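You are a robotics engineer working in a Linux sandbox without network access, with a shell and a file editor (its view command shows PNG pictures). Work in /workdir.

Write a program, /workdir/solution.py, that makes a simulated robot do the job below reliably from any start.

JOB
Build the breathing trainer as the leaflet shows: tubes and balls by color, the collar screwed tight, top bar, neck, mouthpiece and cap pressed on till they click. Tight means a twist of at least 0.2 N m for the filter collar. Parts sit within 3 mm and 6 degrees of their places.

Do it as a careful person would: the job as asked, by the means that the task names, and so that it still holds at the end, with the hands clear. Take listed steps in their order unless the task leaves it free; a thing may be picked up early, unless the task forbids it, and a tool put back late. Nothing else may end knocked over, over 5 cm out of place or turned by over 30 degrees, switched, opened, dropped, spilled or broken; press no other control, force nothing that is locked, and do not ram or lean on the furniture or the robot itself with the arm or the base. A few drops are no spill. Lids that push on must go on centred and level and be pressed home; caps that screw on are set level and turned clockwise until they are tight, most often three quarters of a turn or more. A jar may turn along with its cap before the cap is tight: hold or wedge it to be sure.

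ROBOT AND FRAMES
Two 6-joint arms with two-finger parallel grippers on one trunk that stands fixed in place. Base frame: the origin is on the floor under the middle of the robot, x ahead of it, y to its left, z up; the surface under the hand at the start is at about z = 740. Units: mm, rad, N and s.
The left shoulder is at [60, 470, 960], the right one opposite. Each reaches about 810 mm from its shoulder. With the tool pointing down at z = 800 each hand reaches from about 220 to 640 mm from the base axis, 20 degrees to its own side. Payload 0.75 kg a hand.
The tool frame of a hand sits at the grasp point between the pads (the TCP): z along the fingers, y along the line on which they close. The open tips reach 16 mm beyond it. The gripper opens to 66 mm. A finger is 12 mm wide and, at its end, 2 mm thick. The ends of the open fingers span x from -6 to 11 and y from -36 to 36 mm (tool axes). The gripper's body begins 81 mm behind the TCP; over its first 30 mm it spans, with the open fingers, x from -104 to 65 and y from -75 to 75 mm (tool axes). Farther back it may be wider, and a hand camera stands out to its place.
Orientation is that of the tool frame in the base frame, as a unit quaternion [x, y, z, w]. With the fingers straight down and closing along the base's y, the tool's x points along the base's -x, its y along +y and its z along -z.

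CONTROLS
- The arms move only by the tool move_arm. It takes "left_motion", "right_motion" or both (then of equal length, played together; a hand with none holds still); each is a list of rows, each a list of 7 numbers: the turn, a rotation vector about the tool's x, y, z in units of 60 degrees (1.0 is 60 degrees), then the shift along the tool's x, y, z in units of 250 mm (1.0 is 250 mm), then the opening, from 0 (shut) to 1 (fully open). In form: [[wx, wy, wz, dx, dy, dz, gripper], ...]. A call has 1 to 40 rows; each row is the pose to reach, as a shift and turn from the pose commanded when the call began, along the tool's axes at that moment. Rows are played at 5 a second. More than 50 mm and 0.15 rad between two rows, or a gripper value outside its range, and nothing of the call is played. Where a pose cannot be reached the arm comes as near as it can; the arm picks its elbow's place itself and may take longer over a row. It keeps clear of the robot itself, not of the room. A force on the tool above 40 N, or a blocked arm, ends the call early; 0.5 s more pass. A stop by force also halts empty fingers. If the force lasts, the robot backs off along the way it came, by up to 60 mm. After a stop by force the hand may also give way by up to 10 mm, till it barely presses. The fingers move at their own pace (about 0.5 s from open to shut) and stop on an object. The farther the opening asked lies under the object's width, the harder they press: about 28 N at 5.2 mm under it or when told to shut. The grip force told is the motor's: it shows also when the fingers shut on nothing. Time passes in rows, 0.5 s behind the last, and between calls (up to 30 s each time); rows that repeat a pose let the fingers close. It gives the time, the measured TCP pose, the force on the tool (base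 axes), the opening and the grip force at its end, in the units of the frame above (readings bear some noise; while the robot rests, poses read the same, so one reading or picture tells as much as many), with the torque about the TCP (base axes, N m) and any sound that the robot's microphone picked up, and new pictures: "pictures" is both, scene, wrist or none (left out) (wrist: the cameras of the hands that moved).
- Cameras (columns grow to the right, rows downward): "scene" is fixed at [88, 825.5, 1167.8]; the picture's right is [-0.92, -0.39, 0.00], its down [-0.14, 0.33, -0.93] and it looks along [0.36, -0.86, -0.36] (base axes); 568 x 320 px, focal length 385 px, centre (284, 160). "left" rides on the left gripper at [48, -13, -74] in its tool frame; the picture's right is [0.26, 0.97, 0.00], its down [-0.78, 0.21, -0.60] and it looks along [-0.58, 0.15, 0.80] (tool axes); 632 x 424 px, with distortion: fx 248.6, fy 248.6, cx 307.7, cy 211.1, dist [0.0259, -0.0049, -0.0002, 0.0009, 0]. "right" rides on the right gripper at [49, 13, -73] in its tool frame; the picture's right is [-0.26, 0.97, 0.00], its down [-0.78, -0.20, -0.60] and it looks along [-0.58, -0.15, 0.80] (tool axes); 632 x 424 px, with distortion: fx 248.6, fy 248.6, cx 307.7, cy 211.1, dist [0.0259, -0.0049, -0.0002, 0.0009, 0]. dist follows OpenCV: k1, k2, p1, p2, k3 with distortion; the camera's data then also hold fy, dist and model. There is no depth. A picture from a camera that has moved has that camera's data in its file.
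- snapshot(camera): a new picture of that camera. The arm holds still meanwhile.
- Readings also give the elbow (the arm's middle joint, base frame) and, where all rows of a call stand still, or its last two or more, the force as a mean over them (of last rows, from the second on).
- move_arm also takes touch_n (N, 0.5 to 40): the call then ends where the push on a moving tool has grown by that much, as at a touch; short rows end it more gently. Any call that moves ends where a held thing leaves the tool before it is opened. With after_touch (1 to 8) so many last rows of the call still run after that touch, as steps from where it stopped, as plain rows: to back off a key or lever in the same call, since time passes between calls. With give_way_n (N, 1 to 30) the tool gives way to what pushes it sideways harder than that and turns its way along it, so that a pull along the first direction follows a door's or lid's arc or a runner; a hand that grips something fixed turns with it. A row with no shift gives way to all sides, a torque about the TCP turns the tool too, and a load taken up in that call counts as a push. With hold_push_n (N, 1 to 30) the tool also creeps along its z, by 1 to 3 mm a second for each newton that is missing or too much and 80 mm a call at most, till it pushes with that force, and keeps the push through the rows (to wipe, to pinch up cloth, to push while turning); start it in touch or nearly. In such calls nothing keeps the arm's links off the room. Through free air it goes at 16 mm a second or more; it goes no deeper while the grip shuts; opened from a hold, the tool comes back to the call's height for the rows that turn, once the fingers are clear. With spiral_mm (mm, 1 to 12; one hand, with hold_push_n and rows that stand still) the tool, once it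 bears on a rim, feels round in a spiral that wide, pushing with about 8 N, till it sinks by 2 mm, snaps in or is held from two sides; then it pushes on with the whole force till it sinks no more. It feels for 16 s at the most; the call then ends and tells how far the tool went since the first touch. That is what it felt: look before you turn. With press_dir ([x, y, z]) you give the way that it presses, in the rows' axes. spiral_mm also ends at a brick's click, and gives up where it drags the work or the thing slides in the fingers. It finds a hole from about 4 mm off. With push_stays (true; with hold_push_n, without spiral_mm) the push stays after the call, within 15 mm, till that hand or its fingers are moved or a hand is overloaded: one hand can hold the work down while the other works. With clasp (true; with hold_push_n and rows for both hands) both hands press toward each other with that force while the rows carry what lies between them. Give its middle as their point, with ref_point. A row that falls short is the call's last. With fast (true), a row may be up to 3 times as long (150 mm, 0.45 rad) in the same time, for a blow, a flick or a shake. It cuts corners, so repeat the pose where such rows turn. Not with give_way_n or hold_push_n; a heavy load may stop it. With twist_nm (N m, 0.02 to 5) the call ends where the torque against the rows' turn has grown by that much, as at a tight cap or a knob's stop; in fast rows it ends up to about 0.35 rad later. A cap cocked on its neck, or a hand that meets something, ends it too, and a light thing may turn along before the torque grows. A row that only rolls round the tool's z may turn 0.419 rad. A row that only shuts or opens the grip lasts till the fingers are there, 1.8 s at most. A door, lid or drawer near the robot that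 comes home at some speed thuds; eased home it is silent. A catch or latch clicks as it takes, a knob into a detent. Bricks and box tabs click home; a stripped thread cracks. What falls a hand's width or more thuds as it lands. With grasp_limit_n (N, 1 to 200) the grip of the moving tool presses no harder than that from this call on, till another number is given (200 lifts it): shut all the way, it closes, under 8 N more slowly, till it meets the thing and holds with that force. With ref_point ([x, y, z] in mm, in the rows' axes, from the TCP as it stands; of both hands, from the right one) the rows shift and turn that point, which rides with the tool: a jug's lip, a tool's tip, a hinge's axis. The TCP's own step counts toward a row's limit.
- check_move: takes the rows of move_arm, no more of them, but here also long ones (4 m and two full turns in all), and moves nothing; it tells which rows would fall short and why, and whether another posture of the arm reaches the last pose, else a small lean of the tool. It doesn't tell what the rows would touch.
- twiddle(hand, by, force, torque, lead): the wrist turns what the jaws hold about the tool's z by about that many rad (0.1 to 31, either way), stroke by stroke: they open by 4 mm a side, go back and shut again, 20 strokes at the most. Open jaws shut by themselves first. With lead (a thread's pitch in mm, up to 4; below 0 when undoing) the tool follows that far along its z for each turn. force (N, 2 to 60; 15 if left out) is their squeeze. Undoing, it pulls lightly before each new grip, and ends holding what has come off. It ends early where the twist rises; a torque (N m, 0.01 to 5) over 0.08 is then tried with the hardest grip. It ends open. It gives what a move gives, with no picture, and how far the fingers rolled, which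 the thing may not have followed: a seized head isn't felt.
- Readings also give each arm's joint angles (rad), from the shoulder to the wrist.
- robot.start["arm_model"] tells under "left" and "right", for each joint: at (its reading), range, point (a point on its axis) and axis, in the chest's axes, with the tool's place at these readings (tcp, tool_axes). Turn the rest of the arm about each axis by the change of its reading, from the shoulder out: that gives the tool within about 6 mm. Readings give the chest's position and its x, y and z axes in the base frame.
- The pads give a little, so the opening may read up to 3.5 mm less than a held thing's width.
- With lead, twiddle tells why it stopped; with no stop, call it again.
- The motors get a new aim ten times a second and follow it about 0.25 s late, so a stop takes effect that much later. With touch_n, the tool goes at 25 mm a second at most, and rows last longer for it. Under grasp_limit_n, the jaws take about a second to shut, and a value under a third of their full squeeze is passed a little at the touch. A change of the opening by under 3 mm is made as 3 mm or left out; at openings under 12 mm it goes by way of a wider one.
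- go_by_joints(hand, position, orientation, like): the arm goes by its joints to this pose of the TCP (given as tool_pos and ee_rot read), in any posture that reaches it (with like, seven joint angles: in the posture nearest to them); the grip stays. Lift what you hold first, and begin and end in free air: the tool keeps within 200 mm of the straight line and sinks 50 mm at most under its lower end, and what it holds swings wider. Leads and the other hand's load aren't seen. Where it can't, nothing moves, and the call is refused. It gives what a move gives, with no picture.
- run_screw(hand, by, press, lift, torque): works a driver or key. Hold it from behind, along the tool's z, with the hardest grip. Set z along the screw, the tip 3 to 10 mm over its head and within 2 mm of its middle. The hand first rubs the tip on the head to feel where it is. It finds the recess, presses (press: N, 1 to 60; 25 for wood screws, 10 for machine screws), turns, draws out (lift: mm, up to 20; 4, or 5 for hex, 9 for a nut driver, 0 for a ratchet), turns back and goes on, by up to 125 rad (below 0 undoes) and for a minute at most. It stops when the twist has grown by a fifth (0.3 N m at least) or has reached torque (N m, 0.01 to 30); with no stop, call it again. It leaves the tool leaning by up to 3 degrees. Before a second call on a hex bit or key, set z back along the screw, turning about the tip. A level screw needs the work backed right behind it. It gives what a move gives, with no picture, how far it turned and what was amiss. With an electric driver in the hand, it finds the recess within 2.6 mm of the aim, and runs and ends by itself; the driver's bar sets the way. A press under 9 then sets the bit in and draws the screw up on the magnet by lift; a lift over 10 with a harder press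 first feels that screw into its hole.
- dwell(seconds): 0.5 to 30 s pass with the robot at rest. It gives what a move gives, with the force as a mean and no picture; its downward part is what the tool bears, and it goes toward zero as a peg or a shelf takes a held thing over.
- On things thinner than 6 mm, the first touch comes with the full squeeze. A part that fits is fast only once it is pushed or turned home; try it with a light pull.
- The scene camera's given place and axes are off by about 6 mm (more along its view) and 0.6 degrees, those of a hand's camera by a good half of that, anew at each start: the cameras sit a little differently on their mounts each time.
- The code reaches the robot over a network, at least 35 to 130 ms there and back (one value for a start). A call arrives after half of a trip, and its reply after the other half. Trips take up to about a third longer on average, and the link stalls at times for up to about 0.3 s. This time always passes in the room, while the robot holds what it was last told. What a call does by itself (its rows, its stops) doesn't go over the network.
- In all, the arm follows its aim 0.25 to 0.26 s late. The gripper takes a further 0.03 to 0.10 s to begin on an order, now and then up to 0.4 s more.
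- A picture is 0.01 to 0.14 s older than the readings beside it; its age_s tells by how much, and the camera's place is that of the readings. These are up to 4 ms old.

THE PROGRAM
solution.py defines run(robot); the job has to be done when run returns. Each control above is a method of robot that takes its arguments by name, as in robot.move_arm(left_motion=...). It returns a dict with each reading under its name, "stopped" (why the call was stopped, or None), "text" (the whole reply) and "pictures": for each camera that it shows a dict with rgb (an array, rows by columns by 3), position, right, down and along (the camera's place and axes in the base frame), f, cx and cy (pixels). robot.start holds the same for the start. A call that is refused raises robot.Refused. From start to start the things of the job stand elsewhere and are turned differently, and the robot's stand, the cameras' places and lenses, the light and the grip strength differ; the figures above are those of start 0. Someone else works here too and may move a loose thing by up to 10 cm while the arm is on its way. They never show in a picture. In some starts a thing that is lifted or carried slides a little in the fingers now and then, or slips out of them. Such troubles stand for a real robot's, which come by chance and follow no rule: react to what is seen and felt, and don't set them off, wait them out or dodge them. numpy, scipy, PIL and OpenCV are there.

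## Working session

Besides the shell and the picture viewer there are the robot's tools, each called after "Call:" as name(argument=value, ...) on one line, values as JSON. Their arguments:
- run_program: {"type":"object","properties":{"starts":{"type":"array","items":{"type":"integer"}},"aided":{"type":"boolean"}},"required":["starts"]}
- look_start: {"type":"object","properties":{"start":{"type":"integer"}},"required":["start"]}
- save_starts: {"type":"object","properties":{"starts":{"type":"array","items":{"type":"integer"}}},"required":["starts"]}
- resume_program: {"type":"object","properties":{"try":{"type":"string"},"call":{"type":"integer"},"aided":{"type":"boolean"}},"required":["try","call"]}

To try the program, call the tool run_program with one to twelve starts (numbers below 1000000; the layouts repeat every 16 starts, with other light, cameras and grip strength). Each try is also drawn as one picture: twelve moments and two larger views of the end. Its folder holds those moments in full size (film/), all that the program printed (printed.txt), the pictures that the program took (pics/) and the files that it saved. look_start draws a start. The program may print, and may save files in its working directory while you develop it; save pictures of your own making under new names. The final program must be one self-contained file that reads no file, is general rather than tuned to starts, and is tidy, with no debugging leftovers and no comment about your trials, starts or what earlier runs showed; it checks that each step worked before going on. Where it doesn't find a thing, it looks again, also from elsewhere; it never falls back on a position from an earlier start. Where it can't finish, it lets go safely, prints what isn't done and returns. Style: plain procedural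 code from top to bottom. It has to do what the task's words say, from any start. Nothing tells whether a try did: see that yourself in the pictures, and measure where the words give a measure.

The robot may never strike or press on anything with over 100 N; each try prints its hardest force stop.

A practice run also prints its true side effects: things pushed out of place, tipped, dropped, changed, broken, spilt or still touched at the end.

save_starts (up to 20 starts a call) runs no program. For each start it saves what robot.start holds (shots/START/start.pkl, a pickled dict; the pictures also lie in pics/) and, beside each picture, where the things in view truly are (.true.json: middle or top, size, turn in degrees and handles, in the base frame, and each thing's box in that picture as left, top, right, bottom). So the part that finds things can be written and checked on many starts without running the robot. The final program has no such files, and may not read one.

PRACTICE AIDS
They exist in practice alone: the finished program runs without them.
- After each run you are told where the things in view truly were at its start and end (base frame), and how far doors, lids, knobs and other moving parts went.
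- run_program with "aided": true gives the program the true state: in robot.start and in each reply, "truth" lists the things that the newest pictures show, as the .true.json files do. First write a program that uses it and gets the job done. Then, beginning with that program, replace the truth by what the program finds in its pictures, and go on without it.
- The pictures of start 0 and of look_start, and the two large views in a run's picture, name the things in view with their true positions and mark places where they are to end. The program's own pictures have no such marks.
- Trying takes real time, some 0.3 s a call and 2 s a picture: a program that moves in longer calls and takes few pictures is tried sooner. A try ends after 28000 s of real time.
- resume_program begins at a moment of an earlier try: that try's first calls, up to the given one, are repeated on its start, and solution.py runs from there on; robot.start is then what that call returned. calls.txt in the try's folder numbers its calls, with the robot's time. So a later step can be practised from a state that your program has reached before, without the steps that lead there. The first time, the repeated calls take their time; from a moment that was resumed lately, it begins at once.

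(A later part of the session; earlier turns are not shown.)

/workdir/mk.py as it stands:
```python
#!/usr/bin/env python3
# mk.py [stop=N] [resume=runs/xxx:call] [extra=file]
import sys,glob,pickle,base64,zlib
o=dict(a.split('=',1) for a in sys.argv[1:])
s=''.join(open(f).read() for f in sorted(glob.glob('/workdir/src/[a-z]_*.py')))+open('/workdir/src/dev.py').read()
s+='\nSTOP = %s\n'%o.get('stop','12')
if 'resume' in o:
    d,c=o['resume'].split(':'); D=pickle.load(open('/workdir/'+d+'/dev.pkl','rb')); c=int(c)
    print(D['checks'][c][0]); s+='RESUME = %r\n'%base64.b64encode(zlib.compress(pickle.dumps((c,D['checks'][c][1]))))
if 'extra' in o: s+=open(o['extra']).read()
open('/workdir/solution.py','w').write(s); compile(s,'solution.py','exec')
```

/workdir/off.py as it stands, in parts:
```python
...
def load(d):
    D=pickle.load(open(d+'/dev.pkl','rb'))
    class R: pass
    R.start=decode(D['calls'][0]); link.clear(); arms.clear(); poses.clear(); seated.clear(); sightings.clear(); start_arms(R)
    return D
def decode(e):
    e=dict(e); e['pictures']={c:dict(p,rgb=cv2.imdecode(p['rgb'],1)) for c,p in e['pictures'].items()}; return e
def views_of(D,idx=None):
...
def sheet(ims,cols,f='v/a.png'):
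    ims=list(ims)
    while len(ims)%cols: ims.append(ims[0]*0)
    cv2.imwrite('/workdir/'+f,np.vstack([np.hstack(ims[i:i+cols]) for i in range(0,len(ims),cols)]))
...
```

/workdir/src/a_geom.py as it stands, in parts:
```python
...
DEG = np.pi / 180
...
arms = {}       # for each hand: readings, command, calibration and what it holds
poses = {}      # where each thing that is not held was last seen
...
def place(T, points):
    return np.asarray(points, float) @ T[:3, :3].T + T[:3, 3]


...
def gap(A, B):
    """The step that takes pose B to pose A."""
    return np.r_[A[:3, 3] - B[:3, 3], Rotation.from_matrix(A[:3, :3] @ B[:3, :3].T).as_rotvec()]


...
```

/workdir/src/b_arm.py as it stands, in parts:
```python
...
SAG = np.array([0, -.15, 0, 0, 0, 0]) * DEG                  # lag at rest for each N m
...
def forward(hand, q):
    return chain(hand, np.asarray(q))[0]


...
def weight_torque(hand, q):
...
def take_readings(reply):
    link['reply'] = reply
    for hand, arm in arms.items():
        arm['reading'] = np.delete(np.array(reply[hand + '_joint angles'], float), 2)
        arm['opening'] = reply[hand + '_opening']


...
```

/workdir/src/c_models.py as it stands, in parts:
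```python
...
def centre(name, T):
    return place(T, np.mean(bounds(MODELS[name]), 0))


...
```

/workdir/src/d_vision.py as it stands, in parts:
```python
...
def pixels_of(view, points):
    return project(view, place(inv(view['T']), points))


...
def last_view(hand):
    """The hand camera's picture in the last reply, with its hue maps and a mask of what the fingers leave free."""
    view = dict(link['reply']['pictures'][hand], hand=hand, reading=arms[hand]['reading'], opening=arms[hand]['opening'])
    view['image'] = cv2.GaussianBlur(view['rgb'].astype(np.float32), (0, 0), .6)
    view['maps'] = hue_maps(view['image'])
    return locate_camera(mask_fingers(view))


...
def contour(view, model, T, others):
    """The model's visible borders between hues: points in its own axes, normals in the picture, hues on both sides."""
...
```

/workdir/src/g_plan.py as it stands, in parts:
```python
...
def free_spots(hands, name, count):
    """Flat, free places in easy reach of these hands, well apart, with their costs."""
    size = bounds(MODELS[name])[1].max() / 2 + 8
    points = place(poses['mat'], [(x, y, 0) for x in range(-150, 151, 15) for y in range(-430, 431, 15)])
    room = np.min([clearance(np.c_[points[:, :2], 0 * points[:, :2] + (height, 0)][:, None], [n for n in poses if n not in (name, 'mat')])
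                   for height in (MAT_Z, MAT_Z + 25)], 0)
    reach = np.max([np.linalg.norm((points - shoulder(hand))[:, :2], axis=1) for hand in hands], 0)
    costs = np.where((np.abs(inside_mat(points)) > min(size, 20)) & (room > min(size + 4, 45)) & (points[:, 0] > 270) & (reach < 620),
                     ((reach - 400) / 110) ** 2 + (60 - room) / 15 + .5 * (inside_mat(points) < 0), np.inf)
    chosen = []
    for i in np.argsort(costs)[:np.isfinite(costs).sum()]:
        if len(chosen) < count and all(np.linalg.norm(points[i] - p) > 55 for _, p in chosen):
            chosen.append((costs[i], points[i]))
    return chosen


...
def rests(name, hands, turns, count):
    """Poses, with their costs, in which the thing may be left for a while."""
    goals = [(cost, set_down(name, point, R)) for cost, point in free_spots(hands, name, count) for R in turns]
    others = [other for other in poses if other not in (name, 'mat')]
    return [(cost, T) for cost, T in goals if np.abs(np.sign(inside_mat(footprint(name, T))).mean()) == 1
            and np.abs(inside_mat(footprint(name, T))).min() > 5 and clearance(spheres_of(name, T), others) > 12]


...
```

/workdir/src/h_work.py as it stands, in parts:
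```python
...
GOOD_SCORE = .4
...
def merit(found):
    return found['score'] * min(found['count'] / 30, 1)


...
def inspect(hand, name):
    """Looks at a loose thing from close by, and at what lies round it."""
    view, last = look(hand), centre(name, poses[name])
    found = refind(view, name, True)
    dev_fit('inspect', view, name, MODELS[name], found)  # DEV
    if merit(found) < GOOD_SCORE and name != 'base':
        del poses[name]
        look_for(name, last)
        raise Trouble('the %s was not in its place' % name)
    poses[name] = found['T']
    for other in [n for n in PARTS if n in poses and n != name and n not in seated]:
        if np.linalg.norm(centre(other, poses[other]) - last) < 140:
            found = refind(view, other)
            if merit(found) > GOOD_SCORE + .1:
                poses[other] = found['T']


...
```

Call:
run_program(starts=[9], aided=true)

```text
start 9: the program ran to its end; ended at 223 s after 84 calls; force stops 0; side effects: none; picture: runs/011_start9/film.png
truly, at the start (base frame, mm): trainer base middle [444.0, 21.0, 807.0], turned -2.0 degrees; red banded tube middle [547.0, 257.0, 759.0], turned -88.0 degrees; red float ball middle [354.0, 207.0, 758.0], turned -160.0 degrees; yellow banded tube middle [445.0, 235.0, 798.0], turned -90.0 degrees; yellow float ball middle [309.0, 443.0, 752.0], turned -144.0 degrees; green banded tube middle [445.0, 345.0, 798.0], turned -90.0 degrees; green float ball middle [342.0, 286.0, 758.0], turned 172.0 degrees; pleated filter middle [318.0, -272.0, 753.0], turned 31.0 degrees; top bar middle [290.0, 285.0, 757.0], turned -90.0 degrees; filter collar middle [405.0, -105.0, 765.0], turned -145.0 degrees; ribbed neck middle [371.0, -235.0, 757.0],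 turned 12.0 degrees; mouthpiece middle [340.0, -100.0, 763.0], turned -90.0 degrees; dust cap middle [294.0, -135.0, 755.0], turned 46.0 degrees; trainer board middle [370.0, 80.0, 745.0], turned -90.0 degrees; trainer leaflet middle [717.0, 70.0, 873.0], turned -84.0 degrees; green school t-shirt middle [678.0, 444.0, 772.0], its own corners (two of the hem, then the upper outer ends) [[599.0, 440.0, 741.0], [671.0, 448.0, 741.0], [727.0, 346.0, 741.0], [623.0, 521.0, 741.0]], the middle of its top edge [762.0, 421.0, 745.0], 20% lying open
truly, at the end (base frame, mm): trainer base middle [294.0, 46.0, 808.0], turned -50.0 degrees; red banded tube middle [403.0, 262.0, 763.0], turned 120.0 degrees; red float ball middle [354.0, 207.0, 758.0], turned -160.0 degrees; yellow banded tube middle [445.0, 235.0, 798.0], turned -90.0 degrees; yellow float ball middle [309.0, 443.0, 752.0], turned -144.0 degrees; green banded tube middle [445.0, 345.0, 798.0], turned -90.0 degrees; green float ball middle [342.0, 286.0, 758.0], turned 172.0 degrees; pleated filter middle [318.0, -272.0, 753.0], turned 31.0 degrees; top bar middle [290.0, 285.0, 757.0], turned -90.0 degrees; filter collar middle [405.0, -105.0, 765.0], turned -145.0 degrees; ribbed neck middle [371.0, -235.0, 757.0], turned 12.0 degrees; mouthpiece middle [340.0, -100.0, 763.0], turned -90.0 degrees; dust cap middle [294.0, -135.0, 755.0], turned 46.0 degrees; trainer board middle [370.0, 80.0, 745.0], turned -90.0 degrees; green school t-shirt middle [678.0, 444.0, 772.0], its own corners (two of the hem, then the upper outer ends) [[599.0, 440.0, 741.0], [671.0, 448.0, 741.0], [727.0, 346.0, 741.0], [623.0, 521.0, 741.0]], the middle of its top edge [762.0, 421.0, 745.0], 20% lying open
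Traceback (most recent call last):
  File "solution.py", line 1599, in run
    assemble(name)
    ~~~~~~~~^^^^^^
  File "solution.py", line 1581, in assemble
    move = pick(name, lambda: plan_part(name))
  File "solution.py", line 1429, in pick
    inspect(hand, name)
    ~~~~~~~^^^^^^^^^^^^
  File "solution.py", line 1357, in inspect
    raise Trouble('the %s was not in its place' % name)
<run_path>.Trouble: the red tube was not in its place
```

```bash
cd /workdir; cut -c1-260 runs/011_start9/log.txt | head -150
```

```text
[26]   fit sight base score 0.84 140 err [-3.6  6.3  6. ] tilt 5 1
[26]   fit sight base score 0.83 149 err [ 8.2 -3.   0.1] tilt 2 1
[26]   fit sight base score 0.81 77 err [12.9 -4.1 -0.9] tilt 0 1
[26]   fit sight base score 0.0 0 err [28.2 26.  -1.6] tilt 2 1
[26]   fit sight base score 0.79 18 err [11.9 -1.4 -2.5] tilt 1 1
[26]   fit sight base score 0.0 0 err [ 57.5 -13.3  -1.6] tilt 2 1
[26]   fit sight base score 0.71 263 err [-4.  -4.4  6.4] tilt 6 1
[26]   fit sight base score 0.73 311 err [-0.4  3.3  0.5] tilt 2 1
[26]   fit sight base score 0.88 177 err [ 0.3 -0.2 -2.1] tilt 2 1
[26]   fit sight base score 0.79 14 err [2.5 3.5 0.6] tilt 3 1
[26]   fit sight base score 0.91 91 err [3.6 0.9 1. ] tilt 2 1
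[26]   fit sight base score 0.99 15 err [ 3.1 -1.  -0.1] tilt 3 1
[26] found red tube 0.8 [ 1.4  1.4 -4.1] False 86
[26] found yellow tube 0.8 [-0.8  0.6 -0.1] True 0
[26] found green tube 0.67 [-1.2 -1.  -0.6] True 0
[26] found red ball 0.65 [ 1.1 -0.2 -1. ] True 0
[26] found yellow ball 0.41 [ 0.3 -0.2 -0. ] True 0
[26] found green ball 0.46 [ 0.5 -0.  -0.7] True 0
[26] found top bar 0.82 [ 0.8  0.2 -0.2] True 0
[26] found filter 0.63 [-0.8  0.1 -0.6] True 0
[26] found collar 0.9 [ 1.  -1.6 -0.9] True 0
[26] found neck 0.65 [ 2.8 -0.8 -8.6] False 103
[26] found mouthpiece 0.88 [ 0.7 -0.5 -0.1] True 0
[26] found cap 0.9 [ 0.7 -0.3  0.4] True 0
[26] CHECK survey real 100 sim 47.4
[26] MOVE base left 0.14 False [320.  68. 746.]
[29]   fit inspect base score 0.73 405 err [ 0.7  1.5 -2.9] tilt 2 1
[32]   fit at grip base score 0.71 427 err [ 1.4  1.4 -3.1] tilt 2 1
[32]      moved [ 0.7 -0.3 -0.3 -0.2  0.   0.1]
[35]   grip 17.7 30.7
[38]   fit held base score 0.89 402 err [ 0.7 -0.2 -1. ] tilt 0 1
[38]      slid [ 0.3 -0.1  0.2  0.1  0.1  0.1] 17.4
[45]   fit inspect base score 0.87 397 err [1.  0.6 0.4] tilt 0 0
[51]   fit sight base score 0.88 387 err [1.9 0.1 0.4] tilt 0 0
[51]   fit sight base score 0.86 381 err [ 0.5  2.8 -1.7] tilt 0 0
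[51]   fit sight base score 0.89 409 err [1.6 4.9 1. ] tilt 0 0
[58]   fit sight base score 0.79 331 err [-0.3  4.1 -1.7] tilt 0 0
[58]   fit sight base score 0.82 319 err [-1.2  1.   2.6] tilt 0 0
[58]   fit sight base score 0.87 321 err [-3.   1.4  1.9] tilt 0 0
[58] CHECK base real 208 sim 145.1
[58] MOVE red tube left 7.18 False [445.  291.  761.7]
[61]   fit inspect red tube score 0.8 122 err [-3.6  0.7 -0.9] tilt 91 90
[61] MOVE red tube left 7.31 False [445.  291.  761.7]
[63]   fit inspect red tube score 0.82 124 err [-4.2  0.5 -1.2] tilt 91 90
[66]   fit at grip red tube score 0.73 125 err [-4.3  1.3 -2.6] tilt 92 90
[66]      moved [-0.1  0.6 -0.8  0.1  0.6  0.2]
[68]   grip 29.1 31.3
[69]   route lack -6.66
[71]   fit held red tube score 0.74 90 err [-2.3  3.2 -1.8] tilt 87 87
[71]      slid [ 0.  -0.2  4.2 -0.1 -2.7  0. ] 29.1
[75] CHECK via red tube real 284 sim 195.8
[75] MOVE red tube left 4.93 False [325. 160. 746.]
[78]   fit inspect red tube score 0.39 99 err [-4.9  3.1 -1. ] tilt 89 87
[84] Traceback (most recent call last):
  File "solution.py", line 1599, in run
    assemble(name)
    ~~~~~~~~^^^^^^
  File "solution.py", line 1581, in assemble
    move = pick(name, lambda: plan_part(name))
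  File "solution.py", line 1429, in pick
    inspect(hand, name)
    ~~~~~~~^^^^^^^^^^^^
  File "solution.py", line 1357, in inspect
    raise Trouble('the %s was not in its place' % name)
<run_path>.Trouble: the red tube was not in its place
```

```bash
cd /workdir; cat > fv.py <<'EOF'
# fv.py run  call[,call..] [scale] : overlays of logged fits
exec(open('off.py').read())
D=load('runs/'+sys.argv[1]); sc=float(sys.argv[3]) if len(sys.argv)>3 else 1.2
ims=[]
for c in map(int,sys.argv[2].split(',')):
    c-=D['first']; e=decode(D['calls'][c]); take_readings(e); h=[k for k in e['pictures'] if k!='scene'][0]
    F=[f for f in D['fits'] if f['call']==c and f['label']!='sight']
    if F: arms[h]['mount']=F[0]['mount']
    v=last_view(h)
    if F: v['T']=F[0]['camera']
    im=cv2.resize(v['rgb'][:,:,::-1],None,fx=sc,fy=sc,interpolation=cv2.INTER_CUBIC)
    for f in F:
        P,n,hue=contour(v,f['model'],f['T'],[(g['model'],g['T']) for g in F if g is not f])
        for p in pixels_of(v,place(f['T'],P)): cv2.circle(im,tuple(np.round((p+.5)*sc-.5).astype(int)),1 if sc>1.9 else 0,(255,0,255) if f['name']!='base' else (0,255,255),-1)
    if len(sys.argv)>4:
        x0,y0,x1,y1=[int(int(a)*sc) for a in sys.argv[4].split(',')]; im=im[y0:y1,x0:x1]
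    im=np.ascontiguousarray(im[::-1,::-1]); cv2.putText(im,str(c+D['first']),(4,18),0,.6,(255,255,255),2); ims.append(im)
sheet(ims,max(1,min(len(ims),int(1600/ims[0].shape[1]))))
EOF
python3 fv.py 011_start9 63,66,71,78
```

```text
(no output)
```

View /workdir/v/a.png

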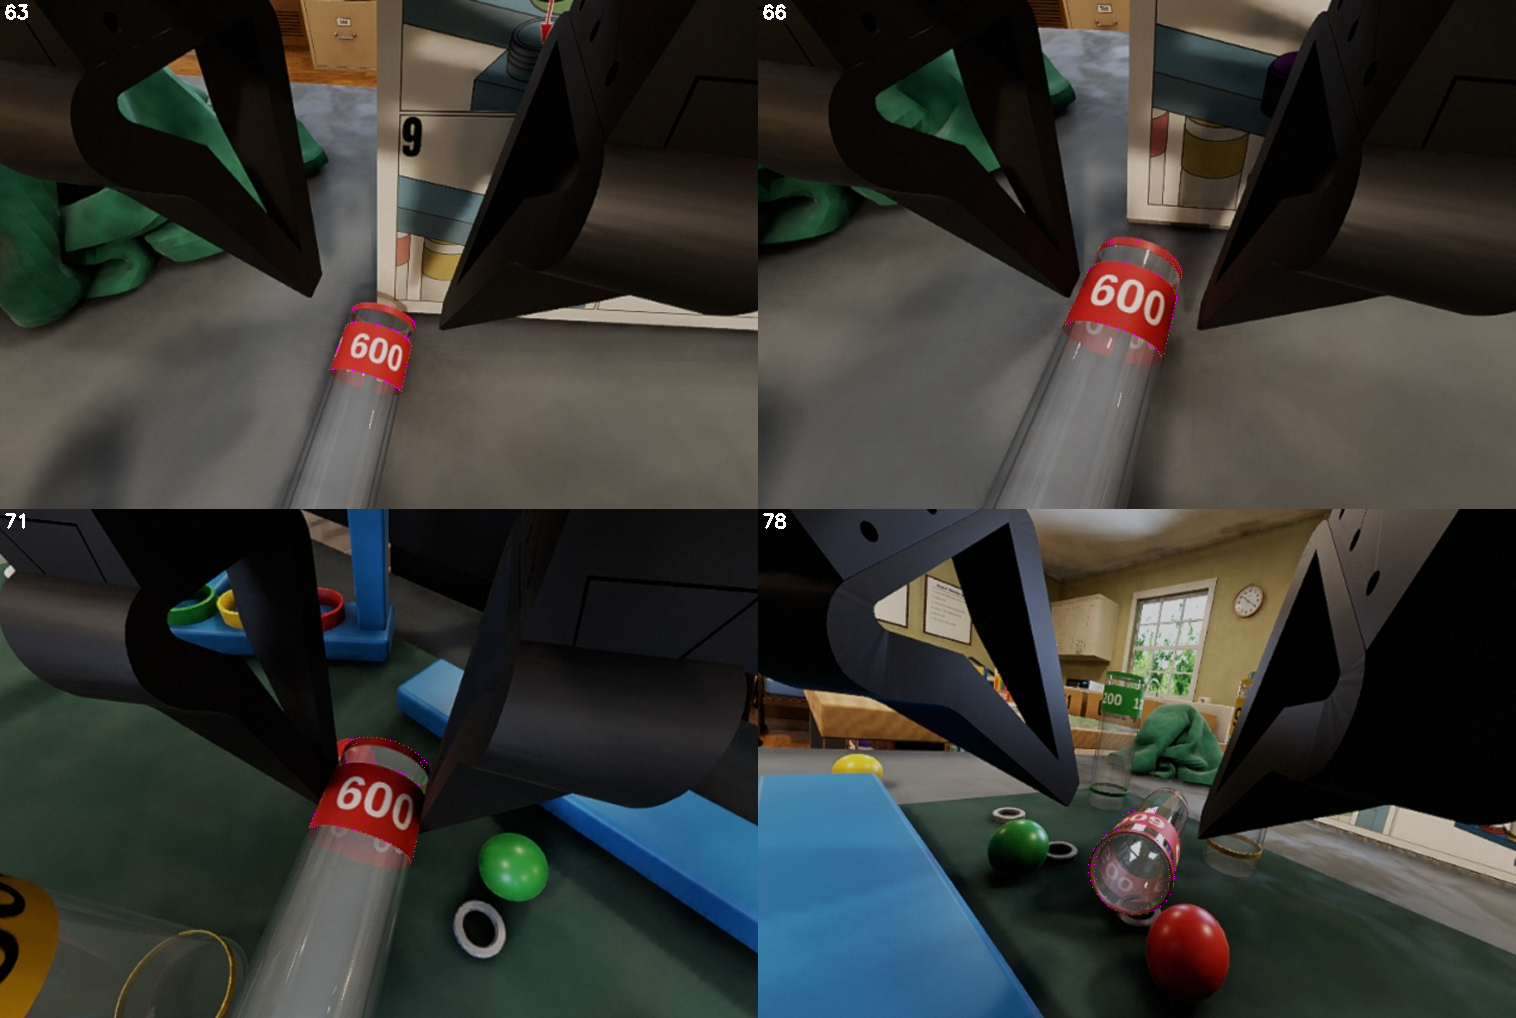

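```bash
cd /workdir; python3 - <<'EOF'
import pickle,numpy as np
np.set_printoptions(precision=1,suppress=True,linewidth=150)
D=pickle.load(open('runs/011_start9/dev.pkl','rb'))
for s in D['settle']: print(*s)
exec(open('off.py').read())
D=load('runs/011_start9')
for c in range(58,79):
    e=D['calls'][c]; n=D['calls'][c+1]
    q=np.delete(np.array(e['left_joint angles']),2); cmd=n['commands']['left']
    w=weight_torque('left',q)
    print(c,e['time_s'],(cmd-q-SAG*w)/DEG,gap(forward('left',cmd-SAG*w),forward('left',q))[:3],e['left_force'],e['left_opening'])
EOF
```

```text
0 [-0.5 -0.1 -0.1] [-0.2  0.1 -0. ]
2 [ 0.5 -0.9  0.7] [-0.1 -0.2 -0.1]
2 [-0.1 -0.6  1.5] [-0.2  0.   0.1]
0 [ 0.6 -0.4 -0.7] [-0.1 -0.  -0.3]
1 [0.9 0.4 1.1] [-0.  -0.2  0. ]
0 [-0.1  0.6  0.2] [-0.  -0.1  0.1]
58 145.1 [ 0.1 -0.  -0.2 -0.1  0.2  0.1] [ 0.1 -0.1  1.1] [1.0, -0.1, -0.2] 65.4
59 155.7 [ 0.1 -0.  -0.2 -0.1  0.2  0.1] [ 0.1 -0.3  1.1] [0.9, -0.4, 0.6] 65.4
60 160.5 [ 0.  -0.2  0.8 -0.1 -0.5  0.1] [-1.9  1.  -2.8] [6.7, -1.0, -0.2] 44.6
61 161.2 [ 0.  -0.2  0.8 -0.1 -0.5  0.1] [-1.9  1.  -2.8] [6.3, -1.2, -0.1] 44.6
62 170.2 [-0.   0.2 -0.1 -0.1  0.   0.1] [ 0.4  0.6 -1.1] [1.0, 1.1, 0.1] 44.6
63 170.9 [-0.   0.2 -0.1 -0.1  0.   0.1] [ 0.4  0.6 -1.1] [-0.1, -1.2, -0.2] 44.6
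64 172.4 [-0.   0.2 -0.3  0.1  0.  -0.3] [ 0.7 -0.4 -0.6] [-6.9, 1.1, -0.9] 44.6
65 174.4 [-0.1  0.1  0.2  0.1 -0.3 -0.2] [ 0.1  0.6 -1.8] [-3.3, 1.2, -1.0] 44.6
66 175.1 [ 0.  -0.3  0.6 -0.  -0.6 -0.1] [ 0.  -0.1 -0.1] [-2.7, 0.3, -2.0] 44.6
67 176.4 [-0.1 -0.1  0.  -0.  -0.1 -0. ] [0.8 0.4 1.1] [4.9, -1.5, -0.6] 44.6
68 178.0 [-0.1 -0.1  0.  -0.  -0.1  0.1] [0.8 0.4 1.1] [5.1, -1.4, 0.2] 29.1
69 179.5 [ 0.1 -0.3 -0.2  0.1 -0.1 -0.3] [ 1.6 -2.1  4.2] [2.1, 0.2, -1.1] 29.1
70 188.1 [-0.  -0.3  0.2 -0.1 -0.1 -0. ] [-0.4  0.6  0.9] [-1.0, 0.2, -0.6] 29.1
71 188.8 [-0.  -0.3  0.2 -0.1 -0.1 -0. ] [-0.4  0.6  0.9] [-1.5, 1.3, -0.8] 29.1
72 190.5 [-0.  -0.1  0.2 -0.1 -0.2  0.2] [-0.1  0.6  0.2] [1.3, -0.7, -1.8] 29.1
73 192.3 [-0.   0.5  0.   0.1 -0.6 -0.2] [ 0.1 -0.3 -3.3] [-3.3, 0.9, 10.4] 29.1
74 193.8 [-0.   0.5  0.   0.1 -0.2 -0.2] [-1.   0.6 -3.3] [-1.2, 1.4, 2.5] 39.1
75 195.8 [-0.1 -0.2 -0.4 -0.   0.3 -0.2] [ 2.2 -0.6  2.9] [-0.8, 0.2, -2.2] 39.1
76 208.0 [ 0.2  0.4  0.2 -0.3 -0.   0.2] [-1.6  1.2 -2.9] [-0.1, -0.5, 2.5] 45.0
77 209.2 [ 0.  -0.1 -0.1 -0.2  0.   0.2] [ 0.9 -1.   1. ] [-0.6, -0.7, -0.7] 45.0
78 210.0 [ 0.  -0.1 -0.1 -0.2  0.   0.2] [ 0.9 -1.   1. ] [0.1, -0.9, -0.6] 45.0
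```

```bash
cd /workdir; python3 - <<'EOF'
s=open('src/g_plan.py').read()
s=s.replace("[n for n in poses if n not in (name, 'mat')])","[n for n in poses if n != name])")
s=s.replace("""    others = [other for other in poses if other not in (name, 'mat')]
""","""    others = [other for other in poses if other != name]
""")
open('src/g_plan.py','w').write(s)
s=open('src/h_work.py').read()
s=s.replace("""    if merit(found) < GOOD_SCORE and name != 'base':""","""    stayed = np.linalg.norm(centre(name, found['T']) - last) < 8 and found['T'][:3, 2] @ poses[name][:3, 2] > .95
    if merit(found) < GOOD_SCORE - .1 * stayed and name != 'base':""")
open('src/h_work.py','w').write(s)
EOF
./mk.py stop=8
```

```text
(no output)
```

Call:
run_program(starts=[13,10], aided=true)

```text
start 13: the program ran to its end; ended at 428 s after 227 calls; force stops 0; side effects: none; picture: runs/012_start13/film.png
truly, at the start (base frame, mm): trainer base middle [381.0, -13.0, 807.0], turned -116.0 degrees; red banded tube middle [545.0, 240.0, 798.0], turned -90.0 degrees; red float ball middle [465.0, 185.0, 760.0], turned -90.0 degrees; yellow banded tube middle [545.0, 185.0, 798.0], turned -90.0 degrees; yellow float ball middle [457.0, 410.0, 752.0], turned -142.0 degrees; green banded tube middle [545.0, 295.0, 798.0], turned -90.0 degrees; green float ball middle [501.0, 243.0, 758.0], turned -25.0 degrees; pleated filter middle [481.0, -314.0, 753.0], turned -25.0 degrees; top bar middle [363.0, 243.0, 757.0], turned -122.0 degrees; filter collar middle [592.0, -148.0, 765.0], turned -52.0 degrees; ribbed neck middle [470.0, -253.0, 758.0], turned -72.0 degrees; mouthpiece middle [440.0, -150.0, 763.0], turned -90.0 degrees; dust cap middle [385.0, -205.0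, 755.0], turned -90.0 degrees; trainer board middle [470.0, 30.0, 745.0], turned -90.0 degrees
truly, at the end (base frame, mm): trainer base middle [370.0, 37.0, 808.0], turned -60.0 degrees; red banded tube middle [378.0, 92.0, 818.0], turned -84.0 degrees; red float ball middle [379.0, 91.0, 778.0], turned -105.0 degrees; yellow banded tube middle [400.0, 54.0, 818.0], turned -100.0 degrees; yellow float ball middle [400.0, 55.0, 778.0], turned 180.0 degrees; green banded tube middle [421.0, 16.0, 818.0], turned -102.0 degrees; green float ball middle [421.0, 16.0, 778.0], turned -38.0 degrees; pleated filter middle [481.0, -314.0, 753.0], turned -25.0 degrees; top bar middle [399.0, 54.0, 876.0], turned -60.0 degrees; filter collar middle [592.0, -148.0, 765.0], turned -52.0 degrees; ribbed neck middle [470.0, -253.0, 758.0], turned -72.0 degrees; mouthpiece middle [440.0, -150.0, 763.0], turned -90.0 degrees; dust cap middle [385.0, -205.0, 755.0], turned -90.0 degrees; trainer board middle [470.0, 30.0, 745.0], turned -90.0 degrees; trainer leaflet middle [806.0, 28.0, 873.0], turned -82.0 degrees
Traceback (most recent call last):
  File "solution.py", line 1600, in run
    assemble(name)
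    ~~~~~~~~^^^^^^
  File "solution.py", line 1584, in assemble
    return seat(name, move)
  File "solution.py", line 1557, in seat
    see_assembly(view)
    ~~~~~~~~~~~~^^^^^^
  File "solution.py", line 1491, in see_assembly
    raise Trouble('the base is not in its place')
<run_path>.Trouble: the base is not in its place

start 10: the program ran to its end; ended at 503 s after 250 calls; force stops 0; side effects: none; picture: runs/012_start10/film.png
truly, at the start (base frame, mm): trainer base middle [336.0, 1.0, 808.0], turned 105.0 degrees; red banded tube middle [583.0, 212.0, 792.0], turned -127.0 degrees; red float ball middle [451.0, 161.0, 758.0], turned -171.0 degrees; yellow banded tube middle [515.0, 158.0, 798.0], turned 62.0 degrees; yellow float ball middle [398.0, 300.0, 760.0], turned -91.0 degrees; green banded tube middle [488.0, 287.0, 798.0], turned 25.0 degrees; green float ball middle [418.0, 204.0, 758.0], turned -76.0 degrees; pleated filter middle [403.0, -252.0, 759.0], turned -53.0 degrees; top bar middle [309.0, 217.0, 757.0], turned 109.0 degrees; filter collar middle [482.0, -117.0, 765.0], turned 82.0 degrees; ribbed neck middle [411.0, -347.0, 752.0], turned -95.0 degrees; mouthpiece middle [368.0, -144.0, 763.0], turned -91.0 degrees; dust cap middle [290.0, -209.0, 755.0], turned 19.0 degrees; trainer board middle [400.0, 35.0, 745.0], turned -91.0 degrees
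truly, at the end (base frame, mm): trainer base middle [353.0, 8.0, 808.0], turned -30.0 degrees; red banded tube middle [332.0, 60.0, 818.0], turned -145.0 degrees; red float ball middle [331.0, 60.0, 778.0], turned 173.0 degrees; yellow banded tube middle [371.0, 37.0, 818.0], turned 100.0 degrees; yellow float ball middle [372.0, 37.0, 778.0], turned -123.0 degrees; green banded tube middle [409.0, 16.0, 818.0], turned 15.0 degrees; green float ball middle [409.0, 15.0, 778.0], turned -70.0 degrees; pleated filter middle [403.0, -252.0, 759.0], turned -53.0 degrees; top bar middle [371.0, 38.0, 876.0], turned 150.0 degrees; filter collar middle [482.0, -118.0, 765.0], turned 82.0 degrees; ribbed neck middle [411.0, -347.0, 752.0], turned -95.0 degrees; mouthpiece middle [368.0, -144.0, 763.0], turned -91.0 degrees; dust cap middle [290.0, -209.0, 755.0], turned 19.0 degrees; trainer board middle [400.0, 35.0, 745.0], turned -91.0 degrees; trainer leaflet middle [760.0, 53.0, 873.0], turned -92.0 degrees
Traceback (most recent call last):
  File "solution.py", line 1600, in run
    assemble(name)
    ~~~~~~~~^^^^^^
  File "solution.py", line 1584, in assemble
    return seat(name, move)
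  File "solution.py", line 1557, in seat
    see_assembly(view)
    ~~~~~~~~~~~~^^^^^^
  File "solution.py", line 1491, in see_assembly
    raise Trouble('the base is not in its place')
<run_path>.Trouble: the base is not in its place
```

```bash
cd /workdir; sed -n '/CHECK base/,$p' runs/012_start13/log.txt | cut -c1-330 | head -150
```

```text
[57] CHECK base real 252 sim 143.7
[57] MOVE red tube left 0.03 True [379.9  94.4 761.3]
[60]   fit inspect red tube score 0.7 87 err [-1.   6.5  0.1] tilt 0 0
[64]   fit at grip red tube score 0.53 116 err [-1.1  6.5 -2.2] tilt 0 0
[64]      moved [-0.3 -0.3 -2.3 -0.3  0.2  0. ]
[68]   grip 29.4 33.4
[71]   fit held red tube score 0.65 77 err [ 1.9  3.6 -2.8] tilt 0 1
[71]      slid [-1.3  0.1  0.1 -0.1 -0.4 -0. ] 29.4
[71]   fit assembly base score 0.76 202 err [3.  2.8 0.2] tilt 0 0
[73]   fit held red tube score 0.64 75 err [ 1.4  3.5 -3.3] tilt 0 1
[73]      slid [-0.1  0.2  0.2 -0.1 -0.  -0. ] 29.4
[73]   fit assembly base score 0.76 188 err [3.  3.  0.1] tilt 0 0
[77]   lowered [ 0.6 -0.7  1.3] [-0.7, 0.8, 1.4]
[78]   tried [ 1.3 -1.5  1.6] [0.5, 0.1, 0.4]
[81]   fit assembly base score 0.62 364 err [2.6 2.6 0.3] tilt 0 0
[81]   fit seated red tube score 0.68 87 err [ 0.6  3.6 -1.2] tilt 0 0
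[81]      off seat [ 1.3  0.4  2.5  0.4 -1.2 -0. ] {'name': 'red banded tube', 'centre': [379.0, 91.0, 818.0], 'size': [31.0, 31.0, 104.0], 'yaw': -83.0, 'tilt': 0, 'foot_top_z': [766.0, 870.0]} {'name': 'trainer base', 'centre': [370.0, 37.0, 808.0], 'size': [190.0, 116.0, 125.0], 'yaw': -60.0, 'tilt': 0, 'foot_top_z': [746.0, 
[81] CHECK red tube real 323 sim 189.5
[81] MOVE yellow tube left 0.44 True [401.3  57.2 761.9]
[83]   fit inspect yellow tube score 0.75 100 err [-1.7  6.9 -0.1] tilt 0 0
[87]   fit at grip yellow tube score 0.67 143 err [-0.1  6.6 -2.4] tilt 0 0
[87]      moved [ 1.7 -0.3 -2.4 -0.  -0.1  0. ]
[88]   grip 29.7 32.9
[91]   fit held yellow tube score 0.69 93 err [ 2.1  4.2 -2.2] tilt 0 2
[91]      slid [-0.2  0.   0.1 -0.1 -0.1  0. ] 29.7
[91]   fit assembly base score 0.68 226 err [3.3 2.7 1.4] tilt 1 0
[93]   fit held yellow tube score 0.69 96 err [ 2.3  3.8 -2.2] tilt 1 2
[93]      slid [ 0.  -0.1  0.1  0.   0.1 -0. ] 29.7
[93]   fit assembly base score 0.65 235 err [3.2 2.7 1.2] tilt 1 0
[96]   lowered [ 0.7 -1.   1.1] [-2.6, 2.9, 1.4]
[97]   tried [ 1.3 -1.7  1.2] [-0.3, 1.9, 2.3]
[100]   fit assembly base score 0.54 344 err [2.8 2.1 1.8] tilt 1 0
[100]   fit seated yellow tube score 0.84 95 err [ 1.2  4.2 -0.3] tilt 0 0
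[100]      off seat [-0.   0.   2.4  0.5 -1.3 -0. ] {'name': 'yellow banded tube', 'centre': [400.0, 53.0, 818.0], 'size': [31.0, 31.0, 104.0], 'yaw': -100.0, 'tilt': 0, 'foot_top_z': [766.0, 870.0]} {'name': 'trainer base', 'centre': [370.0, 37.0, 808.0], 'size': [190.0, 116.0, 125.0], 'yaw': -60.0, 'tilt': 0, 'foot_top_z': [74
[100] CHECK yellow tube real 383 sim 221.9
[100] MOVE green tube left 0.49 True [423.7  19.  762.6]
[102]   fit inspect green tube score 0.57 111 err [-2.1  7.3 -0.1] tilt 0 0
[105]   fit at grip green tube score 0.44 133 err [-2.2  6.7 -1.6] tilt 1 0
[105]      moved [ 0.2 -0.8 -1.6 -0.3 -0.4 -0. ]
[109]   grip 29.7 32.9
[110]   route lack -4.88
[112]   fit held green tube score 0.54 97 err [ 3.8  4.7 -3.4] tilt 1 2
[112]      slid [-1.2 -0.   1.3  0.   0.1 -0. ] 29.7
[112]   fit assembly base score 0.66 181 err [4.1 3.5 0.2] tilt 0 0
[114]   fit held green tube score 0.5 97 err [ 3.4  3.5 -2.9] tilt 0 2
[114]      slid [-0.2 -0.  -0.3 -0.  -0.1  0. ] 29.7
[114]   fit assembly base score 0.63 186 err [3.2 2.6 1.5] tilt 0 0
[119]   lowered [ 0.4 -0.7  0.6] [7.0, -10.2, -0.1]
[120]   tried [ 0.2 -0.3 -0. ] [7.5, -7.9, 0.4]
[123]   fit assembly base score 0.52 257 err [3.4 3.2 2. ] tilt 0 0
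[123]   fit seated green tube score 0.64 95 err [ 2.6  4.8 -1.4] tilt 1 0
[123]      off seat [ 0.7  0.2  1.1  0.2 -1.4  0. ] {'name': 'green banded tube', 'centre': [422.0, 15.0, 818.0], 'size': [31.0, 31.0, 104.0], 'yaw': -102.0, 'tilt': 0, 'foot_top_z': [766.0, 870.0]} {'name': 'trainer base', 'centre': [370.0, 37.0, 808.0], 'size': [190.0, 116.0, 125.0], 'yaw': -60.0, 'tilt': 0, 'foot_top_z': [746
[123] CHECK green tube real 451 sim 259.6
[123] MOVE red ball left 2.6 True [380.8  95.  862.2]
[125]   fit inspect red ball score 0.97 37 err [-0.6  5.5 -1.6] tilt 0 0
[128]   fit at grip red ball score 0.84 51 err [ 0.7  5.3 -3.2] tilt 0 0
[128]      moved [ 1.3 -0.1 -1.6  0.   0.1  0. ]
[130]   grip 22.1 33.0
[133]   fit held red ball score 0.74 24 err [ 2.7  3.4 -3.9] tilt 0 0
[133]      slid [ 0.6  0.   0.1 -0.   0.  -0. ] 22.1
[133]   fit assembly base score 0.7 246 err [3.2 2.6 0.2] tilt 0 0
[135]   fit held red ball score 0.83 24 err [ 2.4  2.1 -2.4] tilt 0 0
[135]      slid [-0.   0.1  0.  -0.  -0.   0. ] 22.1
[135]   fit assembly base score 0.67 259 err [2.9 1.9 1.1] tilt 0 0
[142]   lowered [ 0.9 -1.4  0.7] [0.9, -0.9, -0.1]
[143]    ! None ['heard: thud']
[145]   fit assembly base score 0.64 314 err [2.7 2.5 0.5] tilt 0 0
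[145]   fit seated red ball score 0.0 0 err [-0.   4.7 -3.6] tilt 0 0
[145]      off seat [ 0.  0. -0. -0.  0.  0.] {'name': 'red float ball', 'centre': [379.0, 90.0, 778.0], 'size': [24.0, 24.0, 24.0], 'yaw': -105.0, 'tilt': 0, 'foot_top_z': [766.0, 790.0]} {'name': 'trainer base', 'centre': [370.0, 37.0, 808.0], 'size': [190.0, 116.0, 125.0], 'yaw': -60.0, 'tilt': 0, 'foot_top_z': [746.0, 871.0]
[145] CHECK red ball real 506 sim 294.5
[145] MOVE yellow ball left 2.61 True [402.6  56.7 860. ]
[147]   fit inspect yellow ball score 0.99 37 err [-4.2  6.2 -2.1] tilt 0 0
[150]   fit at grip yellow ball score 0.92 53 err [-3.8  5.8 -2.8] tilt 0 0
[150]      moved [ 0.4 -0.4 -0.7  0.   0.   0. ]
[151]   grip 22.1 32.6
[154]   fit held yellow ball score 0.82 29 err [ 2.8  3.5 -2.7] tilt 0 2
[154]      slid [ 0.1 -0.  -0.3  0.   0.  -0. ] 22.1
[154]   fit assembly base score 0.59 303 err [3.  2.5 0.6] tilt 0 0
[156]   fit held yellow ball score 0.81 30 err [ 2.7  3.8 -2.8] tilt 0 2
[156]      slid [ 0.1 -0.  -0.2  0.   0.  -0. ] 22.1
[156]   fit assembly base score 0.55 292 err [ 2.8  2.9 -0.1] tilt 0 0
[165]   lowered [ 1.5 -1.8  2.2] [2.9, -2.2, 3.0]
[166]   tried [ 1.5 -1.8  2.2] [2.9, -3.4, 3.0]
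[167]    ! None ['heard: thud']
[169]   fit assembly base score 0.6 327 err [3.4 2.4 0.8] tilt 1 0
[169]   fit seated yellow ball score 0.0 0 err [ 1.1  2.8 -3.8] tilt 1 17
[169]      off seat [ 0.  0.  0. -0. -0. -0.] {'name': 'yellow float ball', 'centre': [401.0, 54.0, 778.0], 'size': [24.0, 24.0, 24.0], 'yaw': 180.0, 'tilt': 17, 'foot_top_z': [762.0, 794.0]} {'name': 'trainer base', 'centre': [370.0, 37.0, 808.0], 'size': [190.0, 116.0, 125.0], 'yaw': -60.0, 'tilt': 0, 'foot_top_z': [746.0, 871
[169] CHECK yellow ball real 571 sim 334.8
[169] MOVE green ball left 3.4 True [426.   18.7 859.7]
[171]   fit inspect green ball score 0.83 37 err [-0.6  5.6 -2.3] tilt 0 0
[174]   fit at grip green ball score 0.58 52 err [-0.5  5.5 -3. ] tilt 0 0
[174]      moved [ 0.1 -0.1 -0.7  0.   0.   0. ]
[176]   grip 22.1 32.8
[179]   fit held green ball score 0.61 27 err [ 4.1  3.5 -3.2] tilt 14 15
[179]      slid [-0.3 -0.1  0.5  0.   0.   0. ] 22.1
[179]   fit assembly base score 0.54 239 err [3.5 3.4 1.1] tilt 0 0
[181]   fit held green ball score 0.55 30 err [ 3.5  3.3 -5.8] tilt 13 15
[181]      slid [-0.   0.2  1.2 -0.   0.  -0. ] 22.1
[181]   fit assembly base score 0.53 263 err [ 2.7  3.6 -0.3] tilt 0 0
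[190]   lowered [0.1 0.3 2.3] [-0.3, 2.4, 0.3]
[191]   tried [-1.1  1.7  1.8] [-3.0, 4.1, -1.1]
[194]   fit assembly base score 0.56 258 err [2.6 2.8 0.9] tilt 0 0
[194]   fit seated green ball score 0.0 0 err [ 2.2  5.3 -3.4] tilt 0 28
[194]      off seat [ 0.  0.  0.  0.  0. -0.] {'name': 'green float ball', 'centre': [422.0, 14.0, 778.0], 'size': [24.0, 24.0, 24.0], 'yaw': -37.0, 'tilt': 28, 'foot_top_z': [760.0, 796.0]} {'name': 'trainer base', 'centre': [370.0, 37.0, 808.0], 'size': [190.0, 116.0, 125.0], 'yaw': -60.0, 'tilt': 0, 'foot_top_z': [746.0, 871.
[194] CHECK green ball real 636 sim 375.1
[194] MOVE top bar left 0.65 True [402.   56.9 860.4]
[196]   fit inspect top bar score 0.68 157 err [-0.   5.1 -2. ] tilt 0 0
[199]   fit at grip top bar score 0.76 217 err [-1.8  4.9 -3.2] tilt 0 0
[199]      moved [-1.8 -0.4 -1.2 -0.3  0.3 -0.2]
[201]   grip 37.0 32.8
[204]   fit held top bar score 0.87 178 err [ 2.5  4.8 -3.7] tilt 0 0
[204]      slid [ 0.1  0.1 -0.1  0.1 -0.2 -0.2] 37.0
[204]   fit assembly base score 0.84 28 err [ 2.4  2.8 -0.2] tilt 0 0
[206]   fit held top bar score 0.87 179 err [ 2.7  4.9 -3.6] tilt 0 0
[206]      slid [ 0.3 -0.  -0.   0.1 -0.  -0. ] 37.0
[206]   fit assembly base score 0.81 30 err [ 3.   2.5 -0.3] tilt 0 0
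[215]   lowered [0.2 0.7 2.6] [-0.5, -0.4, 1.6]
[216]   tried [0.3 1.6 2. ] [0.4, -0.7, 1.6]
[217]   press 5 [ 0.5  1.4  2.  -0.1 -0.   0.1] [-1.9, 2.9, 3.8] 37.0
[218]   press 10 [ 0.2  1.2  2.  -0.1  0.1  0.2] [-3.4, 2.9, 9.4] 37.0
[219]   press 15 [ 0.4  0.9  1.5 -0.1  0.1  0.2] [-0.1, 0.8, 16.2] 37.0
[220]   press 20 [ 0.4  0.9  1.5 -0.1  0.1  0.2] [-5.5, 5.6, 17.5] 37.0
[221]    ! None ['heard: snap']
[221]   press 25 [0.2 1.1 0.5 0.  0.2 0.1] [-3.3, 4.5, 24.2] 37.0
[222]   press 30 [ 0.4  0.8  0.5 -0.   0.1  0.1] [-2.5, 1.6, 29.7] 37.0
[223]   press 35 [ 0.2  1.1 -0.2 -0.   0.1  0.1] [1.4, -1.3, 37.3] 37.0
[224]   unloaded [-0.3  1.8  0.4  0.2  0.3  0.1] [-7.2, 9.9, -5.2]
[227]   fit assembly base score 0.11 325 err [-2.6  0.5 -0.7] tilt 0 0
[227] Traceback (most recent call last):
  File "solution.py", line 1600, in run
    assemble(name)
    ~~~~~~~~^^^^^^
  File "solution.py", line 1584, in assemble
    return seat(name, move)
  File "solution.py", line 1557, in seat
    see_assembly(view)
    ~~~~~~~~~~~~^^^^^^
  File "solution.py", line 1491, in see_assembly
    raise Trouble('the base is not in its place')
<run_path>.Trouble: the base is not in its place
```

```bash
cd /workdir; python3 fv.py 012_start13 73,81,181,194,206,227
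```

```text
(no output)
```

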